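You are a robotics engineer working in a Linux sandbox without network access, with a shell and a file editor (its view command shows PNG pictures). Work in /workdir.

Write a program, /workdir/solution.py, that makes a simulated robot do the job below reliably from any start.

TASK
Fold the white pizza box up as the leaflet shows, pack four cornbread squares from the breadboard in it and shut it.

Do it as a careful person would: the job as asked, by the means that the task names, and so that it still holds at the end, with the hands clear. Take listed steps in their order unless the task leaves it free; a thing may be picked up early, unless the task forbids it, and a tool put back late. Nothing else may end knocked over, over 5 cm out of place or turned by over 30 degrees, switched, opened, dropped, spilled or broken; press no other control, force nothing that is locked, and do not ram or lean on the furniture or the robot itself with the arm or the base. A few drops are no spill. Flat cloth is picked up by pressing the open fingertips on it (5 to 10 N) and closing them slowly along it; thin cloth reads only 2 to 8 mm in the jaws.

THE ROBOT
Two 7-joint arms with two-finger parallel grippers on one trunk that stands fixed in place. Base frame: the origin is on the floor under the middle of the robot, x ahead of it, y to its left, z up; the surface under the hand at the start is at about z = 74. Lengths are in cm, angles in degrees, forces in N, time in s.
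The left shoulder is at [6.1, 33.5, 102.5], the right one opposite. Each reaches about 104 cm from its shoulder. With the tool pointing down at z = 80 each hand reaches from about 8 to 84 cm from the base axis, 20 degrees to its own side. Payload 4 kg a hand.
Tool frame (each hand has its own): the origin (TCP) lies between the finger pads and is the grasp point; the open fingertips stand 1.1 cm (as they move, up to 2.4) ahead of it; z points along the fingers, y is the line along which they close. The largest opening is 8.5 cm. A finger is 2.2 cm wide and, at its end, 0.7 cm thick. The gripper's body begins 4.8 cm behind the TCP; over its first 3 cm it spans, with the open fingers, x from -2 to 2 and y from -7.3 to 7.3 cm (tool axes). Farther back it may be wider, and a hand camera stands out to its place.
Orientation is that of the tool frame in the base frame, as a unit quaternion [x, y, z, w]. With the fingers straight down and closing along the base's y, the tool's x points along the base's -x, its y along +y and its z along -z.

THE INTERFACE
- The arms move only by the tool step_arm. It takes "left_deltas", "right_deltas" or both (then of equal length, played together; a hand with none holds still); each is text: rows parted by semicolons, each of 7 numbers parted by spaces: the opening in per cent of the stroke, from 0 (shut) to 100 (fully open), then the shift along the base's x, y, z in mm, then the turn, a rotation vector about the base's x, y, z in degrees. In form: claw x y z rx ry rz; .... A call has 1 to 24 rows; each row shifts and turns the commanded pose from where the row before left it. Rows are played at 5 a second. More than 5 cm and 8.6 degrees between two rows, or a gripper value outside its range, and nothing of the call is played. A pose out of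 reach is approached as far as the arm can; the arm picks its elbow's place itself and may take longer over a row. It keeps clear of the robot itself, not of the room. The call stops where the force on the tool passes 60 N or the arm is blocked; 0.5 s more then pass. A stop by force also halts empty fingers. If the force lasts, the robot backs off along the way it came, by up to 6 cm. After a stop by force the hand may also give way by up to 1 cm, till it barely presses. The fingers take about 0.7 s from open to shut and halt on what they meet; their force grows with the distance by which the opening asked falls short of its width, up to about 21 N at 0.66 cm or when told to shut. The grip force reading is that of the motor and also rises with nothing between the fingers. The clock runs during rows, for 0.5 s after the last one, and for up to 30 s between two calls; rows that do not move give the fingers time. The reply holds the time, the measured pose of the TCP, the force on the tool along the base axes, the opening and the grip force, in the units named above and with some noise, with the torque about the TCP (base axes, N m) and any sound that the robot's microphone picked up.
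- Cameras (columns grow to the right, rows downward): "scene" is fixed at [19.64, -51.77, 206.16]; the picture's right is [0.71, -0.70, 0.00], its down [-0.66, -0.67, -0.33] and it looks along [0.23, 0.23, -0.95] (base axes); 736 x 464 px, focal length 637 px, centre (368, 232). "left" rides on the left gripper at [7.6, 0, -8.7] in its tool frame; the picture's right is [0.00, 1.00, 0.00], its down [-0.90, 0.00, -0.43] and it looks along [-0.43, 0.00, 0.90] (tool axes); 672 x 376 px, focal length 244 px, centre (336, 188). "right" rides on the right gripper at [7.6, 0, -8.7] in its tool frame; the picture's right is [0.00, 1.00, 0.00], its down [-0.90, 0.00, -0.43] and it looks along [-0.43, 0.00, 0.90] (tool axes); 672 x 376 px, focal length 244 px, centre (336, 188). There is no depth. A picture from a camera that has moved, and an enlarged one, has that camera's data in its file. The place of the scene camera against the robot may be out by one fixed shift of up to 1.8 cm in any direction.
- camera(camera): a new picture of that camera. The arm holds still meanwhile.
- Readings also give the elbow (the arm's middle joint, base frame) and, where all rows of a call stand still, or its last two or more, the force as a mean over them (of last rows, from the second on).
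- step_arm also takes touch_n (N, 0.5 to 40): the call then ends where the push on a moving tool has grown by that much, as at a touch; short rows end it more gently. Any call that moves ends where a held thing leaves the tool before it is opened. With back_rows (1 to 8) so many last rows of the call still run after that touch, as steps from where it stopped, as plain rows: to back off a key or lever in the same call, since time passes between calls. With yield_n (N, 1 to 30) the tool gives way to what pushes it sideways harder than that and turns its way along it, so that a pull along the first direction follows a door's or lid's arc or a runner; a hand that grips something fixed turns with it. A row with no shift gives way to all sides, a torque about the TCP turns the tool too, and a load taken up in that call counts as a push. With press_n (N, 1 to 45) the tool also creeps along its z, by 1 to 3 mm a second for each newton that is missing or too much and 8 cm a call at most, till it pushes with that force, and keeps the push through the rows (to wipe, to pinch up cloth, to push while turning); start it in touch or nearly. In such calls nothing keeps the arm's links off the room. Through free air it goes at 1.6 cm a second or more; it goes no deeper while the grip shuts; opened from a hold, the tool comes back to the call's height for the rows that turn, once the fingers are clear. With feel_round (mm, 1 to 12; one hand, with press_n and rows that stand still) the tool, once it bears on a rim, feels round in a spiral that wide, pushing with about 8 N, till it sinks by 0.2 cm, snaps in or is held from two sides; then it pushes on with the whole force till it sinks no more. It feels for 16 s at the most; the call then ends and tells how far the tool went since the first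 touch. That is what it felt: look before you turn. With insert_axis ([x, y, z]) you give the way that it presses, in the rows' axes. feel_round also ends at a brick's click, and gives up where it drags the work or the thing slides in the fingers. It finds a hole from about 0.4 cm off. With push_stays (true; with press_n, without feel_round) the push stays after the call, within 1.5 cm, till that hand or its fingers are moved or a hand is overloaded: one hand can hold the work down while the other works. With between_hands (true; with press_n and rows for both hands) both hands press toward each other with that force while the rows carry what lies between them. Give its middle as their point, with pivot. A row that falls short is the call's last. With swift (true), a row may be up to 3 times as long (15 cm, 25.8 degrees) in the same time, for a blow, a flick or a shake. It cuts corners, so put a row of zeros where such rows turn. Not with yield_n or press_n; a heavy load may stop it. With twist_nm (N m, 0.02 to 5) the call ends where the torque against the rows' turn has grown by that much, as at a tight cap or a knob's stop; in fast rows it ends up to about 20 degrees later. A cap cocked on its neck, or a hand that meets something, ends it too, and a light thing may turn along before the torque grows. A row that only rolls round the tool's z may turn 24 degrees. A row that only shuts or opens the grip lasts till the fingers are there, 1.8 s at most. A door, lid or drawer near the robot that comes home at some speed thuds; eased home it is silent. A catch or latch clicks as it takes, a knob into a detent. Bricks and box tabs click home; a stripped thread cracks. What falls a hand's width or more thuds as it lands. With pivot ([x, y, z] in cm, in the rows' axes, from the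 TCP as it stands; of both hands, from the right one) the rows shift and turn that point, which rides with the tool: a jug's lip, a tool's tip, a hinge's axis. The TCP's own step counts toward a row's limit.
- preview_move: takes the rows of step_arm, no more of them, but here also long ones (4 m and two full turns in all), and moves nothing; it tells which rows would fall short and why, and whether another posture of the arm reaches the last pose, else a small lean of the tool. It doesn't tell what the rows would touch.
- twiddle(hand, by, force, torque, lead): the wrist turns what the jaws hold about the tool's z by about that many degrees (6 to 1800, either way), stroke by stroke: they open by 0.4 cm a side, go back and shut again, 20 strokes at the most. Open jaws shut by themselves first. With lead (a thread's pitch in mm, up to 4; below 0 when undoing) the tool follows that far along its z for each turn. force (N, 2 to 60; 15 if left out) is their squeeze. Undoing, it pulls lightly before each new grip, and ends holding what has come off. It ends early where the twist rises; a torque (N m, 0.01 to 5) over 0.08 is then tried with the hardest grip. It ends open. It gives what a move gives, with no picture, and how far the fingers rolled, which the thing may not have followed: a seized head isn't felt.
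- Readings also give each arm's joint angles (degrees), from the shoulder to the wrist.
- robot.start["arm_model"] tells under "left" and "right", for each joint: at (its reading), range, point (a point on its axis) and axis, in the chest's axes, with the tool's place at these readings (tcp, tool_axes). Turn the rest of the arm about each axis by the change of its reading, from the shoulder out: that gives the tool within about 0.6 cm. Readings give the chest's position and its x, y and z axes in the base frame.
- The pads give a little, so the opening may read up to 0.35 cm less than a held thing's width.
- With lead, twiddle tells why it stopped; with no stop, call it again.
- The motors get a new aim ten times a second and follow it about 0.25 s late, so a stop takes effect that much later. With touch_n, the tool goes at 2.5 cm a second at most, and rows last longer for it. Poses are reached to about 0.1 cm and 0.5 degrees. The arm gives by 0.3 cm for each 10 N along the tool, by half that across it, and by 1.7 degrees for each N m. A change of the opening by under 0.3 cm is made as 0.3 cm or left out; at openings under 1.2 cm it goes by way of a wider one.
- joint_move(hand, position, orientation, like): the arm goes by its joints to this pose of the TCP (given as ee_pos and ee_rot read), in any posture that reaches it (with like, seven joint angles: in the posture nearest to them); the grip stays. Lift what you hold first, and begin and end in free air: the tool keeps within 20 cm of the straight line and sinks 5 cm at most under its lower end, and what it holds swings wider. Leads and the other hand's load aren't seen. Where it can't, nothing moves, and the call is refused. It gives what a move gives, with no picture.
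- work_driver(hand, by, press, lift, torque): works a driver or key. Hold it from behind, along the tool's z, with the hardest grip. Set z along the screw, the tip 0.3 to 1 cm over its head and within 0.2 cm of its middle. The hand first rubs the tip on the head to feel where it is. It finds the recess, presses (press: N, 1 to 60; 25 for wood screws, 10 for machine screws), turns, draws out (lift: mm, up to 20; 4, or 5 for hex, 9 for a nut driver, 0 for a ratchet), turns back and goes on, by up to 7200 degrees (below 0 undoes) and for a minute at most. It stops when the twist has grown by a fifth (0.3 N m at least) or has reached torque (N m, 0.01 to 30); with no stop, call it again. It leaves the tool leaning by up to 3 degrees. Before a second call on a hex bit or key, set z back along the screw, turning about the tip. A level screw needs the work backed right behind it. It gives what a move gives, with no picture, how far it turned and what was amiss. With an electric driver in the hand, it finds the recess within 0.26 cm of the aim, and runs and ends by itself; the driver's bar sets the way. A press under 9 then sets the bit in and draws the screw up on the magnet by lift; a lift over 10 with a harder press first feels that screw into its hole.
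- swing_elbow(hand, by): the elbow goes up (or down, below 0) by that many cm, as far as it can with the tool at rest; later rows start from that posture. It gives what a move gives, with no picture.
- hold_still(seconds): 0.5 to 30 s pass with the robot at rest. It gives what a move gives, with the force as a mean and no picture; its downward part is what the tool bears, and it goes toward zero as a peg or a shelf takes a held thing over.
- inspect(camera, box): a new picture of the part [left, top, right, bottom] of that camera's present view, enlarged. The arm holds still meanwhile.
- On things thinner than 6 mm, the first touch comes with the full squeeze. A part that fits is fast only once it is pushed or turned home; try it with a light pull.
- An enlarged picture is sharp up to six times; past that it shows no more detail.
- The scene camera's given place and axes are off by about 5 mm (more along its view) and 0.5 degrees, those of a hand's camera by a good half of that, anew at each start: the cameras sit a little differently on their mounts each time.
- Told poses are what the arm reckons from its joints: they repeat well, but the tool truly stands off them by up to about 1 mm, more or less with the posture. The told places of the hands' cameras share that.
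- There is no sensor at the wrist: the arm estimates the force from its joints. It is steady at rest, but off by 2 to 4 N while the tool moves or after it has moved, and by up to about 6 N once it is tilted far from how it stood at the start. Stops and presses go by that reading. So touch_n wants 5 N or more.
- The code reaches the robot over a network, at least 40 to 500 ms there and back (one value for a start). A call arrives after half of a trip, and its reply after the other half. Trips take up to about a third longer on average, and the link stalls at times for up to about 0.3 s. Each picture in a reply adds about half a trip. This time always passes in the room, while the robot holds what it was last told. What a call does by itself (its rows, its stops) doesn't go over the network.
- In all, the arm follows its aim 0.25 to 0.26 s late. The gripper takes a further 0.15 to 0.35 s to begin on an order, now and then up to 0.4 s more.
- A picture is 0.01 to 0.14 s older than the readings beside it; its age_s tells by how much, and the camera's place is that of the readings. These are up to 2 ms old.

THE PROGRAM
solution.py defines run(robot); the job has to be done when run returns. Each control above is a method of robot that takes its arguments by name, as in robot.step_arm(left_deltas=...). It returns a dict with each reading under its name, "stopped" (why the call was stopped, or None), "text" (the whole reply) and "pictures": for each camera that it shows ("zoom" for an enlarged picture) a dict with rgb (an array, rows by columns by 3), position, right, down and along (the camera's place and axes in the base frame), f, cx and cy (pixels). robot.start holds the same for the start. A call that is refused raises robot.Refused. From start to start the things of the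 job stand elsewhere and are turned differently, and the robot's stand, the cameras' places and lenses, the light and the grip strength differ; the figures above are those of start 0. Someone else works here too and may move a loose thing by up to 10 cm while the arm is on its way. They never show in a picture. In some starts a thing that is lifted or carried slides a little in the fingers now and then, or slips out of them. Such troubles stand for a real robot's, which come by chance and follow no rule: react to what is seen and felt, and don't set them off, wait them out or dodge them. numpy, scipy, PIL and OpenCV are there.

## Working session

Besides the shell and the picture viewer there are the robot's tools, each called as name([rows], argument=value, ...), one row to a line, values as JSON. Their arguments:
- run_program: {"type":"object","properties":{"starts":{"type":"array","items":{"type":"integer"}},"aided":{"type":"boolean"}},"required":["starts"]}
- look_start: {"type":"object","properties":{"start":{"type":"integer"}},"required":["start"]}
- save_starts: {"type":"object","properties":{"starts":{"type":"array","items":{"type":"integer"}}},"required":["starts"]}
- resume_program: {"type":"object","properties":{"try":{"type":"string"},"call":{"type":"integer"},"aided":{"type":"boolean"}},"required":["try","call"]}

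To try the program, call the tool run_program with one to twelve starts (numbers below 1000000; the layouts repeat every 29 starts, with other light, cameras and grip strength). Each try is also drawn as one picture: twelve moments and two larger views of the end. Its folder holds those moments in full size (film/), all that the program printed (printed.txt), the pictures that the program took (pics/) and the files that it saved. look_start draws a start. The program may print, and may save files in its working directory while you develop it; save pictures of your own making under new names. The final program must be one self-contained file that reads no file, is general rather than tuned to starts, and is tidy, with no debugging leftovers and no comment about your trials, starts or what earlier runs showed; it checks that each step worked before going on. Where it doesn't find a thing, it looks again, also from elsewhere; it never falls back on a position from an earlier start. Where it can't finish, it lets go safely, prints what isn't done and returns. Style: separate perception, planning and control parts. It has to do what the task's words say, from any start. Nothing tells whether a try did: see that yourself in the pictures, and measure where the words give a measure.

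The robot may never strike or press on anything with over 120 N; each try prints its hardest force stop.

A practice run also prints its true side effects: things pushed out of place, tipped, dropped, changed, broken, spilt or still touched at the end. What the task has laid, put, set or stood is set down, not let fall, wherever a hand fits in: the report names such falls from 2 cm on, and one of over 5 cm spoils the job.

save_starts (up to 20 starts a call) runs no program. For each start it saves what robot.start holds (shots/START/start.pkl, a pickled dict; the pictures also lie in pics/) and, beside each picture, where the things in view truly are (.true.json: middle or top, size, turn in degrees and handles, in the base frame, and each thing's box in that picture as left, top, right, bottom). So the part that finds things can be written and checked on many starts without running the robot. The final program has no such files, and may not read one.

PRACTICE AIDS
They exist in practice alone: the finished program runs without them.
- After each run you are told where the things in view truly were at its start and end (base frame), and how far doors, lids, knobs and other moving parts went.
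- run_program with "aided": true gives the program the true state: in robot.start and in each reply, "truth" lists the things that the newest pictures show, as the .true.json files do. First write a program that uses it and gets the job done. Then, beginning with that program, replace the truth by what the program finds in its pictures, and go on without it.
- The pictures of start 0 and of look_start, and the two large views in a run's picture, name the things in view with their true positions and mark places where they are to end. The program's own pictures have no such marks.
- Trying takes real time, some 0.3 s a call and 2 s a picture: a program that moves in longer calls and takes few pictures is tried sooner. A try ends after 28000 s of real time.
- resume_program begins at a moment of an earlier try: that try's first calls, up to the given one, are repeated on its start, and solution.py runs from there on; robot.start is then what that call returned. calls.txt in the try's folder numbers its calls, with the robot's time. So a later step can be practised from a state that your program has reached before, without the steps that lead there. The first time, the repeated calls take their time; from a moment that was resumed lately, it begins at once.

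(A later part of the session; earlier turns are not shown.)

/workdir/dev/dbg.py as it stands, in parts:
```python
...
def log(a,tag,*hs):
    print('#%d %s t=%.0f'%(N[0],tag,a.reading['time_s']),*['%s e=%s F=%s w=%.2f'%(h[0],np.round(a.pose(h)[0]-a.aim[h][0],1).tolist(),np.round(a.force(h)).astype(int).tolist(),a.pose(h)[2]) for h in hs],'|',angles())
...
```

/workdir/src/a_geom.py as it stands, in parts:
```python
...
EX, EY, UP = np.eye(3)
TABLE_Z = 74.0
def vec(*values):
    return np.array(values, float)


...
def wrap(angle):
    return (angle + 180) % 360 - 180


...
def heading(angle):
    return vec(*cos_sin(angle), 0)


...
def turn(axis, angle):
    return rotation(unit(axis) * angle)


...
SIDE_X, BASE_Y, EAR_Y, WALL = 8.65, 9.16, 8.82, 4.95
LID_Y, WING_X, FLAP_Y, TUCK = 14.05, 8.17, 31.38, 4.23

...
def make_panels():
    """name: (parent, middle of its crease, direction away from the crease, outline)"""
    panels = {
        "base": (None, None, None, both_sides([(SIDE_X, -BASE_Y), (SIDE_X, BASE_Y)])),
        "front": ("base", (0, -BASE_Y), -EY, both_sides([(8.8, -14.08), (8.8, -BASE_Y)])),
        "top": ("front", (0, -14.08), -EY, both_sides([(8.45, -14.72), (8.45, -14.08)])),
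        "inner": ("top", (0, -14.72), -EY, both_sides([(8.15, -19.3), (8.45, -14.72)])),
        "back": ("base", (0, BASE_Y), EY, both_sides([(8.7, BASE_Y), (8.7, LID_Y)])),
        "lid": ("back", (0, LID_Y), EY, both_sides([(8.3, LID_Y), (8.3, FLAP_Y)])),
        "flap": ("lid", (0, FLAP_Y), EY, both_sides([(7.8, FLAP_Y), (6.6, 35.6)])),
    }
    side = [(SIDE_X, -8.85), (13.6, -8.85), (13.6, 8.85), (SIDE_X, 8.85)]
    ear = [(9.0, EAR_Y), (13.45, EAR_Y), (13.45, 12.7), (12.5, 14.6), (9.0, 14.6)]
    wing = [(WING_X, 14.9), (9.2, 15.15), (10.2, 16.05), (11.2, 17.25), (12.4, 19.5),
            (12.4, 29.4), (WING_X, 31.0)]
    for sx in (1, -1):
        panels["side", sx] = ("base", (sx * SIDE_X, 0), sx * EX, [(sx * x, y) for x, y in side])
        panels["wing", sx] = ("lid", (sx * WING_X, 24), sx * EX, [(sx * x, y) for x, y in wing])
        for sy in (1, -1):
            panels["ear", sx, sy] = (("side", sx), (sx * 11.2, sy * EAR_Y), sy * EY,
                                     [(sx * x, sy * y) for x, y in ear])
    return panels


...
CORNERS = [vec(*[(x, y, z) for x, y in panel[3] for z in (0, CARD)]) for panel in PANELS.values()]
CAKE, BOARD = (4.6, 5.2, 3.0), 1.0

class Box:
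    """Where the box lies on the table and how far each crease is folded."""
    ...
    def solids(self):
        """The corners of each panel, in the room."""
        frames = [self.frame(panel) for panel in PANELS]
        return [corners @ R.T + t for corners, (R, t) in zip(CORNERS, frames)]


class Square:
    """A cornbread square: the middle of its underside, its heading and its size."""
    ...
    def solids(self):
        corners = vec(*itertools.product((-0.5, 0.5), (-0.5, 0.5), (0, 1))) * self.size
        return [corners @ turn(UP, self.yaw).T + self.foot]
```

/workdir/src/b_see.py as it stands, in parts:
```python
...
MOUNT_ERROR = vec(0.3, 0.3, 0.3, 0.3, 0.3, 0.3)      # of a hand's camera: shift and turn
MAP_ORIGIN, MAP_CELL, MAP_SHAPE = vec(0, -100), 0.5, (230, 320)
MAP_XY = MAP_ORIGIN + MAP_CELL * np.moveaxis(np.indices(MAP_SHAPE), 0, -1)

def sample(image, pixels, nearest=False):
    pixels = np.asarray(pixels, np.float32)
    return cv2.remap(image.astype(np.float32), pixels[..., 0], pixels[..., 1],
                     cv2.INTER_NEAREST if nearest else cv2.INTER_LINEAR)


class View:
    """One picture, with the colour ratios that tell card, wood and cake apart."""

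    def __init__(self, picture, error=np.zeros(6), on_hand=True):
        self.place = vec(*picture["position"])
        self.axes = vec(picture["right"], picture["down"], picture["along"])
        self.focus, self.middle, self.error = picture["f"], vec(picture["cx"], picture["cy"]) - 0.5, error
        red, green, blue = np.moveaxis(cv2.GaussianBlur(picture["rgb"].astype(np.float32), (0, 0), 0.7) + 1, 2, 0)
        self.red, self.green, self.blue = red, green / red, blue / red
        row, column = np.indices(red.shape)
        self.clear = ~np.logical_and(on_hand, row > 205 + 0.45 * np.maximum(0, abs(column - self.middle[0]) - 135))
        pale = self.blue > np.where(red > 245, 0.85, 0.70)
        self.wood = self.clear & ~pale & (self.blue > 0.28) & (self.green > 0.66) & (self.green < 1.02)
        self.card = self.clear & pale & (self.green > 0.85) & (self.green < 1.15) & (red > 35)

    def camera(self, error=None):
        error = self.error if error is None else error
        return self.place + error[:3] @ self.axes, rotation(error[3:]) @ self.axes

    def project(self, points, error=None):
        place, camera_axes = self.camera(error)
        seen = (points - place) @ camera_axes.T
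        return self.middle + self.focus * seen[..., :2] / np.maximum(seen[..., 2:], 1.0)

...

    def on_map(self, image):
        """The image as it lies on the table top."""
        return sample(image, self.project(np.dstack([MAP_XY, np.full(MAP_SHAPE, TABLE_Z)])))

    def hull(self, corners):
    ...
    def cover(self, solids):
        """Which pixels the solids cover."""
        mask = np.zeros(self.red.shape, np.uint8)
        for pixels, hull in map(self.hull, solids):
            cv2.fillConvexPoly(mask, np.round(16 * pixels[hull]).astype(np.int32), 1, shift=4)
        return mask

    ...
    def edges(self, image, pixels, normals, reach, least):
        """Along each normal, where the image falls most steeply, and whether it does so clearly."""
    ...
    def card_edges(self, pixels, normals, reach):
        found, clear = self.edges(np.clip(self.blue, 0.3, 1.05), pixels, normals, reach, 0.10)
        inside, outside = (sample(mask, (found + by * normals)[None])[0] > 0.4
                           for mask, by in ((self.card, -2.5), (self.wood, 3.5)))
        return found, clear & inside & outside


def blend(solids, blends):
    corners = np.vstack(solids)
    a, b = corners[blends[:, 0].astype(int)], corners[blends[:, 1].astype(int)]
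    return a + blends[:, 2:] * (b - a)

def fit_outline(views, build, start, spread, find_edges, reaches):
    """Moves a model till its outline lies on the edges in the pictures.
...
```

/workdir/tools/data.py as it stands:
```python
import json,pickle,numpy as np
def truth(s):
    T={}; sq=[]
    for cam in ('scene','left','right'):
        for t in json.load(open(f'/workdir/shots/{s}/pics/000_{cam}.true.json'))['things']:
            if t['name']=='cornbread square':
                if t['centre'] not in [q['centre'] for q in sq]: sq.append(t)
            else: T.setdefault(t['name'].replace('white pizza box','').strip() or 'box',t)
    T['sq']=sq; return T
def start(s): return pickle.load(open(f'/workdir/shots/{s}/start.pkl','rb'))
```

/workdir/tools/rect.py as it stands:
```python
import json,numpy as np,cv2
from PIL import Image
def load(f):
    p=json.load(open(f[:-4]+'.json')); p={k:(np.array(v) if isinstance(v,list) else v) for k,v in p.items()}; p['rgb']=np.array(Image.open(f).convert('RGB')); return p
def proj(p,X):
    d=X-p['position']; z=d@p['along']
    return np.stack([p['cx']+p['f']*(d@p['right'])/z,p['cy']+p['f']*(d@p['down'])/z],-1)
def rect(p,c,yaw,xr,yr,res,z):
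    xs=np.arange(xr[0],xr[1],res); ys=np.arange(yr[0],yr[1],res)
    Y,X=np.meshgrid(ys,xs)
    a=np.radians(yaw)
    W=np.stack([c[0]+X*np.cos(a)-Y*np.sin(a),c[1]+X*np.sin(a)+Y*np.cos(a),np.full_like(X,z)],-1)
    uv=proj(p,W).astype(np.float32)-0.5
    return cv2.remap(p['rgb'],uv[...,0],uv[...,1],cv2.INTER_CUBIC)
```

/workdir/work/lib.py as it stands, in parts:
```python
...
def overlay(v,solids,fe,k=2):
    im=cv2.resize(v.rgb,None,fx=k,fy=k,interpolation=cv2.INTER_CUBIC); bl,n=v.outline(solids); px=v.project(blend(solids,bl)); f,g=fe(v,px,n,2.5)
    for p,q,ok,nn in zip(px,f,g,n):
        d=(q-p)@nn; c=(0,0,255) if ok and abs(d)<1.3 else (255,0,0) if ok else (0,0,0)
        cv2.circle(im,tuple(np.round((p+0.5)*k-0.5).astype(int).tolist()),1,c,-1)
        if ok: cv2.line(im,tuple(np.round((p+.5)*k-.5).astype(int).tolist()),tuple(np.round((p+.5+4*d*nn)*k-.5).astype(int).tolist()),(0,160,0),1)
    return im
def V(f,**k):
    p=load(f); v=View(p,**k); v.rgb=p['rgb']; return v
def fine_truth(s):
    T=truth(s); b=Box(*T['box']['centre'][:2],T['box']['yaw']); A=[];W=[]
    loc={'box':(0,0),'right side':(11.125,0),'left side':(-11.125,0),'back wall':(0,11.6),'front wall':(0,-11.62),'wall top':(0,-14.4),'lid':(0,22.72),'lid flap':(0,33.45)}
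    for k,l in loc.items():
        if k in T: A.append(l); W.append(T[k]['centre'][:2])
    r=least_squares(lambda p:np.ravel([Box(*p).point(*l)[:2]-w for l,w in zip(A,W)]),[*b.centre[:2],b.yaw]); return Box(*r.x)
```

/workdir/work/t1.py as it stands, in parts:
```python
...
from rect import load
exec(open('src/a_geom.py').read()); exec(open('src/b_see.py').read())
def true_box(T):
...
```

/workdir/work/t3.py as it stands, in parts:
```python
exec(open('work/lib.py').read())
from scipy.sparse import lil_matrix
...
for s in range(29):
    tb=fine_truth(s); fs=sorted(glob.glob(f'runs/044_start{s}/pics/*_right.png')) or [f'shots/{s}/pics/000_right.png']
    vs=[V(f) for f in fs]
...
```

```bash
cd /workdir && python3 - <<'E'
s=open('src/a_geom.py').read()
s=s.replace("14.05, 8.17, 31.38, 4.23","14.05, 8.2, 31.38, 4.17")
s=s.replace("[(8.45, -14.72), (8.45, -14.08)]","[(8.4, -14.72), (8.4, -14.08)]").replace("[(8.15, -19.3), (8.45, -14.72)]","[(8.1, -19.45), (8.4, -14.72)]").replace("(6.6, 35.6)","(6.6, 35.57)")
s=s.replace("(13.45, EAR_Y), (13.45, 12.7), (12.5, 14.6)","(13.4, EAR_Y), (13.4, 12.63), (12.4, 14.6)")
s=s.replace('''[(WING_X, 14.9), (9.2, 15.15), (10.2, 16.05), (11.2, 17.25), (12.4, 19.5),
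            (12.4, 29.4), (WING_X, 31.0)]''','''[(WING_X, 14.77), (9.28, 15.03), (10.33, 15.92), (11.29, 17.24), (12.35, 19.33),
            (12.35, 29.24), (WING_X, 30.87)]''')
open('src/a_geom.py','w').write(s)
s=open('src/b_see.py').read()
s=s.replace("def __init__(self, picture, error=np.zeros(6), on_hand=True):","def __init__(self, picture, error=np.zeros(6), opening=None):")
s=s.replace('''        self.clear = ~np.logical_and(on_hand, row > 205 + 0.45 * np.maximum(0, abs(column - self.middle[0]) - 135))
''','''        self.clear = np.ones(red.shape, bool)
        if opening is not None:
            aside = abs(column - self.middle[0])
            self.clear = (row < 203 + 0.45 * np.maximum(0, aside - 30 - 11 * opening)) | (aside < 9 * opening) & (row < 325)
''')
s=s.replace('''    def on_map(self, image):
        """The image as it lies on the table top."""
        return sample(image, self.project(np.dstack([MAP_XY, np.full(MAP_SHAPE, TABLE_Z)])))
''','''    def on_map(self, image, z=TABLE_Z):
        """The image as it lies on the table top, or on another level."""
        return sample(image, self.project(np.dstack([MAP_XY, np.full(MAP_SHAPE, z)])))
''')
s=s.replace('''        self.card = self.clear & pale & (self.green > 0.85) & (self.green < 1.15) & (red > 35)
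''','''        self.card = self.clear & pale & (self.green > 0.85) & (self.green < 1.15) & (red > 35)
        self.wood_blue = np.median(self.blue[self.wood]) if self.wood.any() else 0.5
        self.cake = self.clear & (self.blue < 0.76 * self.wood_blue) & (self.green > 0.48) & (self.green < 0.95)
        self.glow = np.log(red) - 1.5 * np.log(np.where(self.green > 0.45, self.blue, 1).clip(0.5 * self.wood_blue, 1))
''')
s=s.replace('''        return found, clear & inside & outside

''','''        return found, clear & inside & outside

    def cake_edges(self, pixels, normals, reach):
        found, clear = self.edges(self.glow, pixels, normals, reach, 0.2)
        return found, clear & (sample(self.cake, (found - 3 * normals)[None])[0] > 0.4)

''',1)
s+='''

def fit_square(view, x, y):
    """The square near (x, y) that best fits the picture, and how much of its outline was found."""
    def fit(start, spread, reaches):
        values, found, count = fit_outline([view], lambda values: (Square(*values).solids(), None),
                                           start, spread, View.cake_edges, reaches)
        return found / max(count, 12), tuple(values)

    size = view.focus / np.linalg.norm(vec(x, y, TABLE_Z + 3) - view.place)
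    rough = max(fit((x, y, TABLE_Z + BOARD, yaw), vec(2, 2, 0.01, 30), (size, size / 2)) for yaw in (0, 45, 90, 135))[1]
    share, values = max(fit((*rough[:2], z, rough[3] + yaw), vec(2, 2, 0.01, 30), (size / 2, 3, 2.5))
                        for z in (TABLE_Z, TABLE_Z + BOARD) for yaw in (0, 90))
    return Square(*values), share


def find_squares(view):
    """The cornbread squares in a picture: warm spots that are brighter than what lies around."""
    level = TABLE_Z + 2.5
    seen, glow, cake = (view.on_map(image, level) for image in (view.clear, view.glow * view.clear, view.cake))
    radius = np.linalg.norm(np.indices((21, 21)) - 10, axis=0) * MAP_CELL

    def mean(image, where):
        kernel = where.astype(np.float32) / where.sum()
        return cv2.filter2D(image, -1, kernel) / np.maximum(cv2.filter2D(seen, -1, kernel), 1e-3)

    disc, ring = radius < 2.1, (radius > 3.4) & (radius < 4.6)
    whole = cv2.blur(seen, (11, 11)) > 0.8
    contrast = np.where(whole & (mean(cake, disc) > 0.7), mean(glow, disc) - mean(glow, ring), 0)
    peaks = (contrast > 0.3) & (contrast == cv2.dilate(contrast, np.ones((13, 13))))
    fits = [fit_square(view, x, y) for x, y in MAP_XY[peaks]]
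    return [square for square, share in fits if share > 0.6]


def flat_cover(solids):
    mask = np.zeros(MAP_SHAPE, np.uint8)
    for corners in solids:
        cells = np.round((corners[:, :2] - MAP_ORIGIN) / MAP_CELL).astype(np.int32)
        cv2.fillConvexPoly(mask, cv2.convexHull(cells[:, ::-1]), 1)
    return mask


class Room:
    """What stands on the table besides the box: the board, the squares, and all that is not seen to be bare."""

    def __init__(self, views, box, squares):
        board = flat_cover(Square(*square.foot, square.yaw, square.size + vec(3.6, 5.6, 0)).solids()[0] for square in squares)
        bare = cv2.dilate(board, np.ones((7, 7))) > 0
        for view in views:
            bare |= view.on_map(view.wood | cv2.dilate(view.cover(box.solids()), np.ones((7, 7))) & view.clear) > 0.5
        tall = cv2.morphologyEx((~bare & (MAP_XY[..., 0] > NEAREST_X)).astype(np.uint8), cv2.MORPH_OPEN, np.ones((5, 5)))
        cakes = flat_cover(square.solids()[0] for square in squares)
        self.layers = [(MAP_CELL * cv2.distanceTransform(1 - mask, cv2.DIST_L2, 5), TABLE_Z + height)
                       for mask, height in ((tall, 12), (cakes, BOARD + CAKE[2]), (board, BOARD))]

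    def clearance(self, points):
        """How far each point is from the nearest of these things."""
        cells = np.round((points[..., :2] - MAP_ORIGIN) / MAP_CELL).astype(int).clip(0, vec(*MAP_SHAPE).astype(int) - 1)
        return np.min([np.hypot(distance[cells[..., 0], cells[..., 1]], np.maximum(0, points[..., 2] - top))
                       for distance, top in self.layers], axis=0)
'''
s=s.replace("MAP_XY = ","NEAREST_X = 31.0                                     # the hands do no work nearer to the trunk\nMAP_XY = ",1)
open('src/b_see.py','w').write(s)
E
cat > work/t4.py <<'E'
exec(open('work/lib.py').read())
def report(s,v):
    T=truth(s); t=time.time(); qs=find_squares(v); out=[]
    for q in qs:
        m=min(T['sq'],key=lambda t:np.linalg.norm(t['centre'][:2]-q.foot[:2])); d=q.foot[:2]-m['centre'][:2]
        out.append('[%.1f %.1f z%d y%d]'%(*d,round(q.foot[2]),wrap(2*(q.yaw-m['yaw']))/2))
    print(s,len(qs),*out,'t%.1f'%(time.time()-t))
for s in range(29): report(s,V(f'shots/{s}/pics/000_left.png',opening=8.5))
for s in (0,4,12,28):
    for f,w in zip(sorted(glob.glob(f'runs/044_start{s}/pics/*_left.png'))[1:],(8.5,8.5,6.5)): report(s,V(f,opening=w))
E
python3 work/t4.py
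```

```text
0 4 [0.2 -0.3 z74 y1] [0.2 -0.3 z74 y0] [0.2 -0.3 z74 y0] [0.2 -0.4 z74 y1] t0.5
1 3 [0.9 -0.7 z74 y5] [0.7 -0.4 z74 y0] [1.0 -0.3 z74 y0] t0.3
2 3 [0.6 -0.2 z74 y0] [0.7 -0.2 z74 y0] [0.7 -0.0 z74 y0] t0.4
3 4 [0.3 -0.2 z74 y0] [0.3 -0.0 z74 y-2] [1.2 -0.3 z74 y0] [0.1 -0.2 z75 y1] t0.5
4 4 [0.4 -0.3 z75 y-2] [0.7 -0.3 z74 y0] [0.7 -0.2 z75 y87] [1.3 -0.6 z74 y88] t0.5
5 3 [0.2 -0.4 z74 y0] [0.4 -0.1 z74 y-1] [0.6 -0.1 z74 y0] t0.3
6 3 [0.2 0.2 z75 y-5] [0.2 0.2 z75 y-1] [1.3 0.2 z74 y-88] t0.4
7 4 [-0.3 -0.4 z75 y0] [-0.1 -0.3 z75 y0] [0.5 -0.8 z74 y0] [0.2 -0.5 z75 y-1] t0.5
8 2 [0.8 -0.4 z74 y0] [0.7 -0.4 z74 y-2] t0.4
9 4 [1.0 -0.2 z74 y0] [0.3 -0.2 z75 y-3] [0.3 -0.1 z75 y-88] [1.1 -0.1 z74 y2] t0.5
10 4 [0.9 0.5 z74 y89] [0.4 0.1 z74 y2] [0.9 0.5 z74 y89] [-0.4 0.3 z75 y0] t0.5
11 4 [0.4 0.7 z75 y-1] [0.3 0.7 z75 y-1] [1.1 0.7 z74 y86] [0.2 0.5 z75 y-4] t0.5
12 4 [-0.1 0.0 z74 y0] [-0.0 0.1 z74 y0] [-0.2 0.0 z74 y-2] [-0.2 0.2 z74 y3] t0.5
13 4 [0.5 0.0 z75 y2] [0.4 0.3 z75 y0] [0.9 -0.0 z74 y88] [1.2 0.0 z74 y0] t0.5
14 4 [0.5 -0.5 z75 y3] [0.7 -0.3 z75 y-1] [0.6 -0.3 z75 y-2] [1.2 -0.1 z74 y0] t0.5
15 4 [-0.0 -0.3 z74 y1] [-0.1 -0.3 z74 y0] [-0.0 -0.1 z74 y-1] [-0.0 -0.3 z74 y-1] t0.5
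16 4 [0.1 -0.1 z75 y-1] [0.8 -0.1 z74 y0] [0.5 -0.2 z74 y0] [0.7 0.0 z74 y0] t0.5
17 3 [-0.3 -0.1 z75 y-89] [0.1 0.1 z74 y0] [-0.5 0.0 z75 y89] t0.4
18 3 [0.3 -0.4 z75 y2] [1.3 -0.5 z74 y-84] [0.3 -0.7 z75 y-88] t0.4
19 4 [0.3 -0.6 z74 y0] [0.1 -0.6 z74 y0] [0.7 -0.5 z74 y89] [0.4 -1.0 z74 y1] t0.5
20 4 [0.7 0.0 z74 y2] [0.8 0.5 z74 y0] [0.8 0.1 z74 y0] [0.8 0.5 z74 y-2] t0.5
21 1 [-0.1 -0.2 z75 y-1] t0.3
22 3 [0.2 -0.2 z75 y3] [1.2 -0.1 z74 y0] [1.6 -0.8 z74 y-86] t0.5
23 2 [-0.5 0.2 z75 y0] [-0.8 0.3 z75 y0] t0.2
24 1 [0.9 -0.5 z74 y3] t0.3
25 4 [-0.1 0.4 z75 y0] [0.4 0.4 z74 y0] [0.3 0.2 z74 y0] [0.6 0.4 z74 y-1] t0.5
26 3 [0.5 -0.1 z74 y5] [0.4 0.0 z74 y-2] [0.3 0.1 z74 y-2] t0.3
27 2 [-0.1 -0.2 z75 y1] [0.6 -0.5 z74 y2] t0.3
28 2 [0.3 0.3 z75 y1] [0.7 0.2 z75 y0] t0.2
0 4 [-0.2 -0.3 z74 y0] [-0.1 -0.3 z74 y0] [-0.1 -0.3 z74 y0] [-0.1 -0.3 z74 y-1] t0.5
0 3 [0.1 -0.5 z75 y-89] [-0.1 0.2 z74 y0] [-0.2 0.3 z74 y0] t0.5
0 1 [-0.3 0.0 z74 y0] t0.5
4 4 [-0.2 -0.4 z74 y1] [-0.1 -0.6 z74 y0] [-0.3 -0.4 z75 y0] [0.1 -0.6 z74 y0] t0.5
4 4 [-0.5 0.6 z74 y1] [-0.5 0.4 z74 y2] [-0.3 0.3 z75 y0] [-0.4 0.4 z75 y1] t0.5
4 4 [-0.8 0.2 z74 y0] [-0.5 0.1 z74 y-89] [-0.3 0.3 z74 y0] [-0.4 -0.2 z74 y-2] t0.6
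12 4 [0.0 -0.1 z74 y-2] [-0.1 0.0 z75 y1] [-0.0 -0.0 z74 y0] [0.2 0.1 z74 y0] t0.5
12 4 [-0.2 -0.3 z74 y0] [-0.1 -0.3 z74 y0] [-0.1 -0.2 z75 y0] [-0.1 -0.2 z74 y0] t0.5
12 0 t0.4
28 3 [0.7 -0.6 z74 y83] [0.1 0.2 z75 y-1] [1.0 -0.0 z74 y-1] t0.5
28 0 t0.2
```

```bash
cd /workdir && cat > work/t5.py <<'E'
exec(open('work/lib.py').read())
ims=[]
for s,i,w in ((0,3,6.5),(12,3,6.5),(4,3,6.5),(28,2,8.5)):
    v=V(sorted(glob.glob(f'runs/044_start{s}/pics/*_left.png'))[i],opening=w); T=truth(s)
    sol=[Square(*q['centre'][:2],75,q['yaw']).solids()[0] for q in T['sq']]
    v.rgb=np.clip(v.rgb*(230/np.percentile(v.red[v.cake],90)),0,255).astype(np.uint8)
    c=v.project(np.mean([q['centre'] for q in T['sq']],0)).astype(int); u0=np.clip(c[0]-160,0,352); v0=np.clip(c[1]-110,0,156)
    a=overlay(v,sol,View.cake_edges)[2*v0:2*v0+440,2*u0:2*u0+640]
    g=np.clip((v.glow-np.percentile(v.glow[v.cake],80)+1.6)*130,0,255); g=np.dstack([g,g,g*(1-0.5*v.cake)]).astype(np.uint8)
    ims.append(np.hstack([a,cv2.resize(g,None,fx=2,fy=2)[2*v0:2*v0+440,2*u0:2*u0+640]]))
Image.fromarray(np.vstack(ims)).resize((1024,1408),Image.LANCZOS).save('work/a.png')
E
python3 work/t5.py
```

```text
(no output)
```

View /workdir/work/a.png

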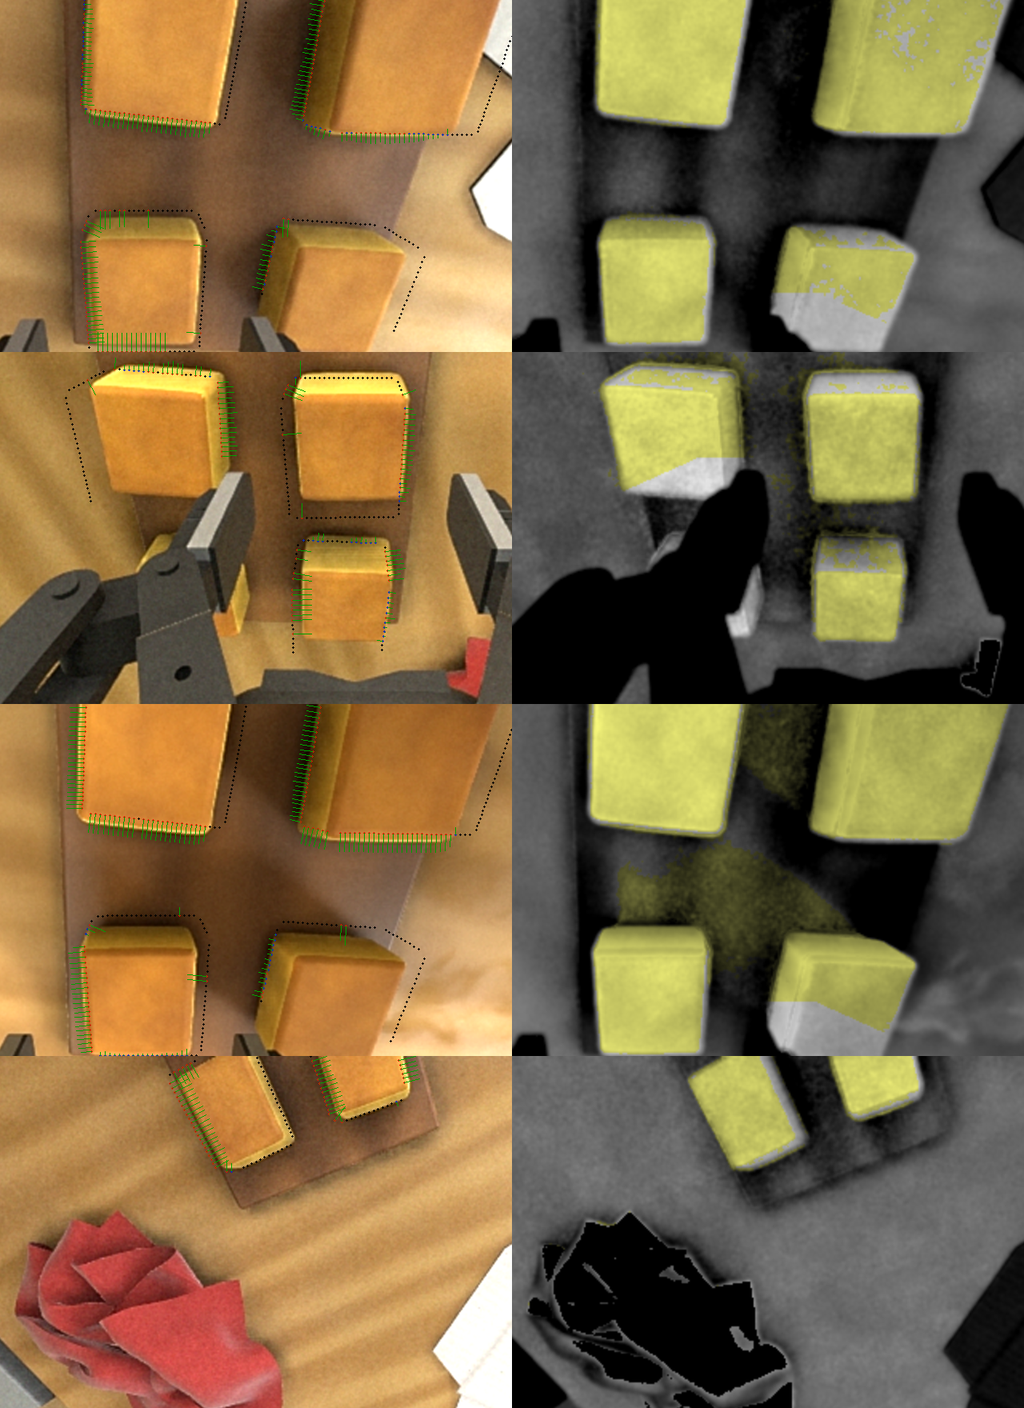

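```bash
cd /workdir && python3 - <<'E'
s=open('src/a_geom.py').read()
s=s.replace('''        corners = vec(*itertools.product((-0.5, 0.5), (-0.5, 0.5), (0, 1))) * self.size
        return [corners @ turn(UP, self.yaw).T + self.foot]
''','''        signs = vec(*itertools.product((-1, 1), repeat=3))
        corners = np.vstack([signs * (self.size / 2 - BEVEL * (1 - face)) for face in np.eye(3)])
        return [corners @ turn(UP, self.yaw).T + self.foot + self.size[2] / 2 * UP]
''').replace("CAKE, BOARD = (4.6, 5.2, 3.0), 1.0","CAKE, BEVEL, BOARD = (4.6, 5.2, 3.0), 0.25, 1.0")
open('src/a_geom.py','w').write(s)
s=open('src/b_see.py').read()
s=s.replace("self.blue < 0.76 * self.wood_blue","self.blue < 0.82 * self.wood_blue")
open('src/b_see.py','w').write(s)
E
cat > work/t6.py <<'E'
exec(open('work/lib.py').read())
import builtins
for s in (0,4,12):
    T=truth(s); vs=[V(f,opening=w) for f,w in zip(sorted(glob.glob(f'runs/044_start{s}/pics/*_left.png')),(8.5,8.5,8.5,6.5))]
    def build(p):
        global BEVEL; BEVEL=p[6]
        return [Square(*q['centre'][:2],75,q['yaw'],p[7:10]).solids()[0] for q in T['sq']],p[:6]
    p,f,c=fit_outline(vs,build,np.r_[np.zeros(6),0.25,4.6,5.2,3.0],np.r_[MOUNT_ERROR,.3,.3,.3,.3],View.cake_edges,(12,8,5,3,2.5)); print(s,p.round(2),f,c)
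E
python3 work/t6.py
```

```text
0 [-0.03 -0.14 -0.47  0.33 -0.28 -0.44  0.32  4.56  5.11  2.94] 742 802
4 [ 0.35 -0.26 -0.11 -0.2   0.22 -0.03  0.35  4.55  5.18  2.85] 595 766
12 [-0.3   0.24 -0.65  0.18 -0.13 -0.12  0.12  4.69  5.11  2.7 ] 518 771
```

```bash
cd /workdir && python3 - <<'E'
s=open('src/a_geom.py').read()
s=s.replace("3.0), 0.25, 1.0","3.0), 0.33, 1.0")
open('src/a_geom.py','w').write(s)
s=open('src/b_see.py').read()
a=s.index("    share, values = max(fit((*rough[:2], z"); b=s.index("    return Square(*values), share")
s=s[:a]+'''    z = TABLE_Z + BOARD * on_dark_ground(view, Square(*rough))
    share, values = max(fit((*rough[:2], z, rough[3] + yaw), vec(2, 2, 0.01, 30), (size, size / 2, 3, 2.5))
                        for yaw in (0, 90))
'''+s[b:]
s=s.replace('''def fit_square(''','''def on_dark_ground(view, square):
    """Whether the square stands on the board, which is darker than it, as the table and the card are not."""
    rim = vec(*[np.clip(1.5 * heading(angle), -1, 1) for angle in range(0, 360, 10)]) * (square.size / 2 + 0.7)
    pixels = view.project(rim @ turn(UP, square.yaw).T + square.foot)[None]
    cover = view.cover(square.solids()) > 0
    ground = sample(view.red, pixels)[sample(view.clear & ~cover, pixels) > 0.99]
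    return not (len(ground) and cover.any()) or np.percentile(ground, 40) < 0.8 * np.median(view.red[cover])


def fit_square(''')
open('src/b_see.py','w').write(s)
E
python3 work/t4.py
```

```text
0 4 [0.1 -0.2 z75 y1] [0.1 -0.0 z75 y0] [-0.1 -0.2 z75 y0] [0.1 -0.0 z75 y2] t0.6
1 3 [0.4 -0.2 z75 y1] [0.3 -0.2 z75 y1] [0.4 -0.1 z75 y1] t0.4
2 3 [0.4 0.2 z75 y2] [0.4 0.2 z75 y4] [0.4 0.3 z75 y0] t0.3
3 4 [-0.6 0.1 z75 y1] [-0.6 0.0 z75 y-2] [-0.4 -0.3 z75 y84] [-0.1 -0.2 z75 y2] t0.5
4 4 [0.8 -0.1 z75 y89] [0.3 -0.1 z75 y2] [0.8 -0.1 z75 y85] [0.6 -0.5 z75 y-1] t0.5
5 3 [-0.1 0.0 z75 y0] [0.0 0.1 z75 y0] [0.1 0.0 z75 y0] t0.3
6 3 [0.3 0.3 z75 y3] [0.3 0.1 z75 y0] [0.4 0.2 z75 y1] t0.3
7 4 [-0.3 -0.5 z75 y1] [-0.1 -0.2 z75 y0] [-0.1 -0.6 z75 y0] [-0.1 -0.4 z75 y-1] t0.5
8 3 [-0.1 -0.0 z75 y1] [0.3 -0.2 z75 y0] [0.4 0.1 z75 y-85] t0.4
9 4 [0.4 -0.1 z75 y0] [0.6 -0.2 z75 y-3] [0.3 -0.1 z75 y2] [0.3 -0.1 z75 y0] t0.5
10 4 [0.4 0.6 z75 y89] [-0.2 0.2 z75 y2] [0.3 0.5 z75 y88] [0.2 0.5 z75 y-89] t0.5
11 4 [0.7 0.9 z75 y-85] [0.5 0.7 z75 y0] [0.7 0.6 z75 y87] [0.8 0.6 z75 y85] t0.4
12 4 [-0.5 0.2 z75 y0] [-0.5 0.3 z75 y88] [-0.9 0.2 z75 y-1] [-1.0 0.2 z75 y1] t0.4
13 4 [0.4 0.1 z75 y2] [0.7 0.1 z75 y1] [0.6 0.0 z75 y-1] [0.6 0.1 z75 y1] t0.4
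14 4 [0.6 -0.9 z75 y-87] [0.9 0.0 z75 y-89] [0.8 -0.5 z75 y1] [0.5 0.2 z75 y89] t0.4
15 4 [-0.4 -0.2 z75 y1] [-0.5 -0.1 z75 y0] [-0.5 -0.2 z75 y0] [-0.5 -0.1 z75 y0] t0.4
16 4 [0.3 -0.2 z75 y-2] [0.3 -0.1 z75 y-4] [0.2 -0.1 z75 y0] [0.2 0.0 z75 y1] t0.5
17 3 [-0.3 0.5 z75 y0] [-0.2 0.3 z75 y0] [-0.3 0.3 z75 y0] t0.5
18 3 [0.4 -0.5 z75 y7] [0.4 -0.4 z75 y-83] [0.3 -0.7 z75 y0] t0.3
19 4 [-0.0 -0.5 z75 y0] [-0.3 -0.3 z75 y0] [0.2 -0.4 z75 y-87] [-0.2 -0.6 z75 y1] t0.4
20 4 [0.1 -0.0 z75 y-87] [0.2 0.7 z75 y-89] [0.2 0.4 z75 y0] [0.1 0.6 z75 y-2] t0.6
21 2 [0.1 -0.2 z75 y-2] [-0.1 -0.4 z75 y5] t0.3
22 2 [0.6 -0.1 z75 y5] [0.6 -0.1 z75 y-87] t0.9
23 2 [-0.4 0.2 z75 y0] [-0.5 0.2 z75 y1] t0.2
24 1 [0.3 0.1 z75 y0] t0.5
25 4 [0.0 0.3 z75 y0] [0.2 0.3 z75 y-2] [-0.1 0.4 z75 y0] [0.1 0.4 z75 y-3] t0.5
26 3 [-0.2 0.3 z75 y5] [-0.1 0.1 z75 y-1] [-0.3 0.2 z75 y2] t0.3
27 1 [-0.1 -0.3 z75 y3] t0.2
28 2 [0.0 0.2 z75 y2] [-0.1 0.2 z75 y1] t0.2
0 4 [-0.1 -0.2 z75 y0] [0.0 0.0 z75 y0] [-0.3 -0.2 z75 y0] [-0.3 0.0 z75 y-2] t0.5
0 3 [0.2 0.1 z75 y0] [-0.1 0.2 z75 y0] [-0.0 0.1 z75 y0] t0.4
0 3 [-0.1 0.4 z75 y0] [-0.2 -0.0 z75 y0] [-0.2 0.5 z75 y0] t0.4
4 4 [-0.2 -0.3 z75 y0] [-0.2 -0.3 z75 y-1] [-0.2 -0.5 z75 y0] [-0.2 -0.3 z75 y0] t0.5
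4 4 [-0.2 0.4 z75 y1] [-0.2 0.4 z75 y1] [-0.3 0.4 z75 y0] [-0.3 0.3 z75 y0] t0.4
4 2 [-0.4 0.3 z75 y0] [-0.3 0.4 z75 y0] t0.5
12 4 [-0.0 0.2 z75 y-1] [-0.0 0.0 z75 y0] [-0.3 0.3 z75 y0] [-0.2 0.1 z75 y0] t0.4
12 4 [0.1 -0.4 z75 y0] [0.1 -0.6 z75 y0] [-0.1 -0.3 z75 y0] [-0.2 -0.4 z75 y0] t0.5
12 1 [-0.5 -0.9 z75 y0] t0.4
28 4 [0.1 0.0 z75 y-4] [0.3 0.1 z75 y0] [0.2 0.1 z75 y77] [0.3 0.0 z75 y0] t0.4
28 0 t0.3
```

```bash
cd /workdir && cat >> work/lib.py <<'E'
def true_squares(s): return [Square(*q['centre'][:2],75,q['yaw']) for q in truth(s)['sq']]
def true_room(s):
    import os,pickle
    f=f'/workdir/work/room{s}.pkl'
    if not os.path.exists(f):
        tb=fine_truth(s); vs=[V(f'/workdir/shots/{s}/pics/000_{c}.png',opening=w) for c,w in (('right',8.5),('left',8.5),('scene',None))]
        for v,sp in zip(vs,(1,1,4)):
            v.error=fit_outline([v],lambda e:(tb.solids(),e),np.zeros(6),MOUNT_ERROR*sp,View.card_edges,(14,9,5,3))[0]
        pickle.dump(Room(vs,tb,true_squares(s)).layers,open(f,'wb'))
    r=Room.__new__(Room); r.layers=pickle.load(open(f,'rb')); return r
def draw_room(r,boxes,k=1):
    im=np.full((*MAP_SHAPE,3),235,np.uint8)
    for i,c in ((0,(90,90,90)),(2,(150,100,60)),(1,(250,160,0))): im[r.layers[i][0]==0]=c
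    im[int(NEAREST_X/MAP_CELL)]=(200,200,255)
    im=cv2.resize(im,None,fx=k,fy=k,interpolation=cv2.INTER_NEAREST)
    for b,c in boxes:
        m=cv2.resize(flat_cover(b.solids()),None,fx=k,fy=k,interpolation=cv2.INTER_NEAREST); cv2.drawContours(im,cv2.findContours(m,cv2.RETR_EXTERNAL,cv2.CHAIN_APPROX_NONE)[0],-1,c,1)
    return im[::-1,::-1][20*k:200*k,30*k:].copy()
def sheet(ims,cols,f='/workdir/work/a.png'):
    ims=list(ims)+[np.zeros_like(ims[0])]*(-len(ims)%cols); Image.fromarray(np.vstack([np.hstack(ims[i:i+cols]) for i in range(0,len(ims),cols)])).save(f)
E
cat > work/t7.py <<'E'
exec(open('work/lib.py').read())
ims=[]
for s in range(29):
    im=draw_room(true_room(s),[(fine_truth(s),(0,0,255)),(Box(48,-20,180),(255,0,0))]); cv2.putText(im,str(s),(3,172),0,0.5,(0,0,0)); ims.append(im)
for s in (0,4,12,28):
    vs=[V(f,opening=w) for f,w in zip(sorted(glob.glob(f'runs/044_start{s}/pics/*_right.png'))[:4],(8.5,0,0,0))]+[V(f'runs/044_start{s}/pics/000_left.png',opening=8.5)]
    im=draw_room(Room(vs,fine_truth(s),true_squares(s)),[(fine_truth(s),(0,0,255))]); cv2.putText(im,'H%d'%s,(3,172),0,0.5,(0,0,0)); ims.append(im)
sheet(ims,5)
E
python3 work/t7.py
```

```text
(no output)
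```

View /workdir/work/a.png

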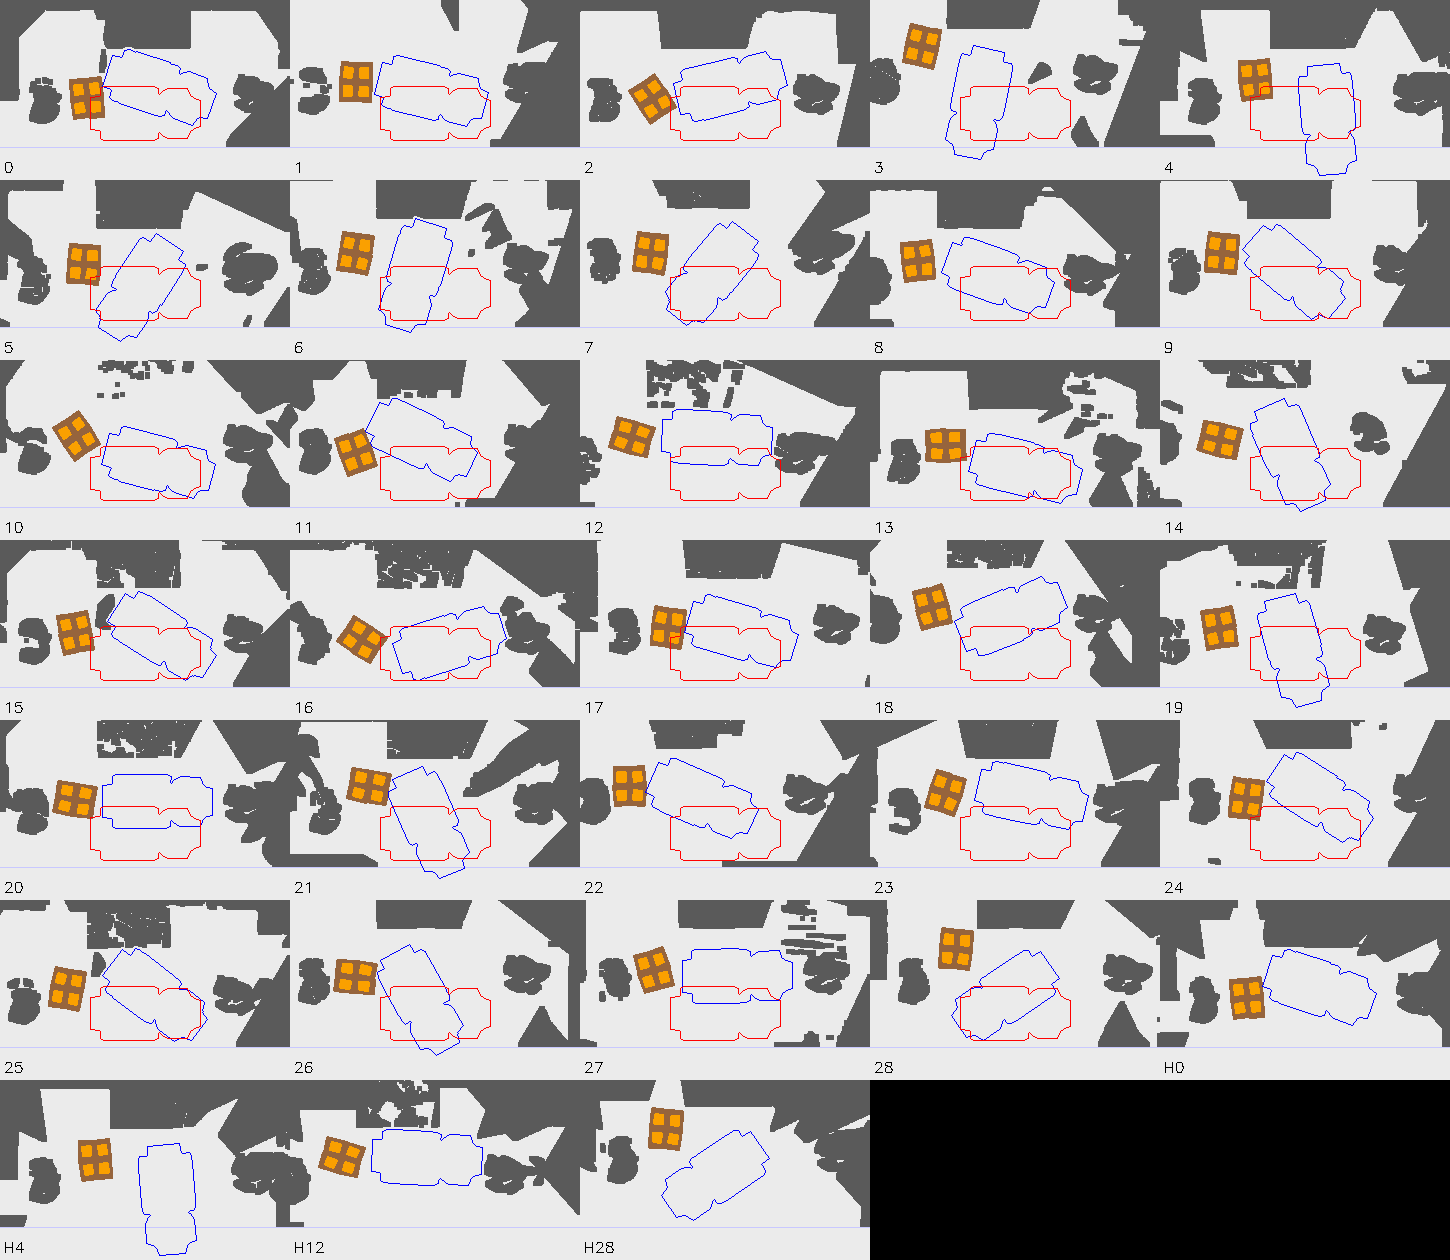

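```bash
cd /workdir
cat dev/e15.py; grep -hE "^#|shift" runs/029*/printed.txt | cut -c1-150 | head -14; grep -hE "^#|span|gap" runs/042*/printed.txt | cut -c1-200 | tail -16; python3 -c "
import pickle;m=pickle.load(open('shots/0/start.pkl','rb'))['arm_model']; print(m['left']['range'],m['right']['range'])"; sed -n 1,3p runs/042*/calls.txt | cut -c1-200
```

```text
def run(robot):
    a=start(robot); B=see(); MUTE.extend(['back ear']); h='left'
    a.aim[h]=opened(a.aim[h],0)
    log(a,'start',h,'right'); print(a.reading.get('left_gripper_force'))
    a.call('camera',camera='left'); a.call('inspect',camera='right',box=[200,0,480,150]); watch(a,B,(-15,10))
    base=a.aim[h]
    for d in ((0,-0.4,0),(0,-0.8,0),(0,0,0),(0,0,0.5),(0,0,1.0),(0,0,0),(0,0,-0.6),(0,0,-1.2)):
        a.move(h,[shifted(base,vec(*d))]*3,step=0.2,loose=True); log(a,str(d),h)
#8 held t=275 r e=[0.6, -0.4, 1.2] F=[1, -6, 28] w=0.00 | (47.8 -19.8 74.1 180.0 t0) lfe=83.4 ls=86.6 rfe=82.1 rs=84.5
#11 edge t=282 l e=[0.2, 1.5, 0.2] F=[-5, 20, 10] w=0.00 | (47.8 -19.8 74.1 179.0 t0) lfe=83.4 ls=86.6 rfe=82.1 rs=84.5
   shift 0.02 bent 1.52
#12 lifting 27 t=284 l e=[0.2, 1.5, -0.1] F=[-1, 20, 3] w=0.00 | (47.8 -19.8 74.1 179.0 t0) iw=12.6 lfe=83.4 ls=86.6 rfe=82.1 rs=84.5 wt=11.6
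#13 lifting 57 t=287 l e=[0.2, 0.5, 0.6] F=[-2, 10, 12] w=0.00 | (47.8 -19.8 74.1 179.0 t0) iw=59.5 lfe=83.4 ls=86.6 rfe=82.1 rs=84.5 wt=7.4
#14 lifting 87 t=290 l e=[0.1, 0.2, -0.0] F=[0, 3, 1] w=0.00 | (47.8 -19.8 74.1 179.0 t0) iw=87.5 lfe=83.4 ls=86.6 rfe=82.1 rs=84.5 wt=10.0
#15 held t=293 l e=[0.1, 0.2, -0.0] F=[0, 3, 1] w=0.00 | (47.7 -19.8 74.1 179.0 t0) iw=88.0 lfe=83.4 ls=86.6 rfe=82.1 rs=84.5 wt=10.0
#16 released t=296 | (47.7 -19.8 74.1 179.0 t0) fw=0.8 iw=48.4 lfe=83.4 ls=86.6 rfe=82.1 rs=84.5 wt=1.2
#19 pinched t=303 l e=[0.1, -0.1, -0.1] F=[-1, -5, 0] w=0.28 | (47.7 -19.8 74.1 179.0 t0) fw=1.8 iw=60.7 lfe=83.4 ls=86.6 rfe=82.1 rs=84.5 wt=3.2
#21 bent t=309 l e=[0.1, 0.0, 0.2] F=[0, 0, 4] w=0.32 r e=[0.5, -0.3, 1.2] F=[0, -5, 28] w=0.00 | (47.7 -19.8 74.1 179.0 t0) iw=102.0 lfe=83.4 ls=86.6
#23 raised t=317 l e=[-0.0, 0.2, -0.1] F=[0, 3, -4] w=0.28 | (47.7 -19.7 74.1 179.0 t0) fw=58.3 iw=58.5 lfe=84.8 ls=85.2 rfe=83.6 rs=83.2 wt=3.1
#26 free t=322 | (47.7 -19.7 74.1 179.0 t0) fw=30.9 iw=57.7 lfe=83.4 ls=85.2 rfe=82.1 rs=83.2 wt=1.4
#28 under t=327 l e=[0.1, 0.1, -0.1] F=[-2, 0, 1] w=8.50 | (47.7 -19.7 74.1 179.0 t0) fw=30.9 iw=57.7 lfe=83.4 ls=85.2 rfe=82.1 rs=83.2 wt=1.4
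#29 up t=330 l e=[0.1, 0.2, 0.0] F=[-4, 3, -1] w=8.50 | (47.7 -19.7 74.1 179.0 t0) fw=80.9 iw=57.7 lfe=88.1 ls=83.9 rfe=87.8 rs=81.6 wt=1.4
#8 down g=4.2/3.9 t=623 l e=[0.0, 0.1, -0.0] F=[0, 0, 1] w=4.48 | (47.9 -19.9 74.1 180.0 t0) bw=38.9 l=2.5 lf=50.8 rlw=94.9
#16 front held t=635 l e=[0.1, 0.0, 0.0] F=[-3, 0, -1] w=0.96 | (47.9 -19.9 74.2 180.0 t0) lf=50.8 rlw=94.9
#18 behind t=639 r e=[0.0, 0.0, 0.0] F=[-1, 2, -2] w=7.56 | (48.0 -19.9 74.2 180.0 t0) llw=93.3 l=2.4 lf=50.8 rlw=94.9
gap 11.803137866443468 9.153687536996056 132.77758661991732
#20 lid 90 t=646 r e=[0.0, -0.1, -0.0] F=[-1, 1, -3] w=7.56 | (48.0 -19.9 74.1 -180.0 t0) llw=93.3 l=8.1 lf=50.8 rlw=94.9
#21 lid 125 t=649 r e=[0.0, 0.0, -0.0] F=[-1, 0, 0] w=7.56 | (48.0 -19.8 74.1 -180.0 t0) bw=90.5 l=34.0 rlw=94.8
#22 lid 149 t=652 r e=[0.0, -0.1, 0.1] F=[1, -2, 0] w=7.60 | (48.0 -19.8 74.1 -180.0 t0) bw=90.5 l=55.2 rlw=100.0
#24 freed t=654 r e=[0.0, 0.0, 0.1] F=[1, 0, -1] w=7.60 | (48.0 -19.6 74.1 -180.0 t0) bw=90.5 llw=93.3 l=55.6 lf=50.8 rlw=94.9
#27 over flap t=660 r e=[0.1, -0.0, 0.1] F=[0, 0, -1] w=7.56 | (48.0 -19.5 74.1 -180.0 t0) bw=90.5 llw=93.3 l=55.5 lf=50.8 rlw=94.9
#28 tuck t=663 l e=[0.0, 0.0, 0.1] F=[-1, 1, 0] w=0.00 r e=[0.1, -0.1, 0.0] F=[0, 0, -3] w=7.56 | (48.0 -19.8 74.1 -180.0 t0) bw=88.3 llw=93.3 l=67.5 lf=72.1 rlw=94.9
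#29 tuck t=665 l e=[0.0, 0.1, 0.0] F=[0, 3, 0] w=0.00 r e=[0.1, -0.2, 0.0] F=[-1, -2, -3] w=7.60 | (48.0 -19.7 74.1 180.0 t0) bw=88.1 l=74.6 lf=115.7
   span 16.26 want 16.83
#30 in t=667 l e=[0.1, 0.4, -0.2] F=[0, 4, 0] w=0.00 r e=[0.1, -0.3, 0.2] F=[-2, -6, 0] w=7.72 | (48.1 -19.6 74.1 180.0 t0) bw=86.4 l=81.9 lf=111.5
[[-175.0, 175.0], [-126.0, 126.0], [-175.0, 175.0], [2.0, 145.0], [-175.0, 175.0], [-117.0, 117.0], [-175.0, 175.0]] [[-175.0, 175.0], [-126.0, 126.0], [-175.0, 175.0], [2.0, 145.0], [-175.0, 175.0], [-117.0, 117.0], [-175.0, 175.0]]
1 5.4 s step_arm
2 6.2 s step_arm
3 11.8 s step_arm
```

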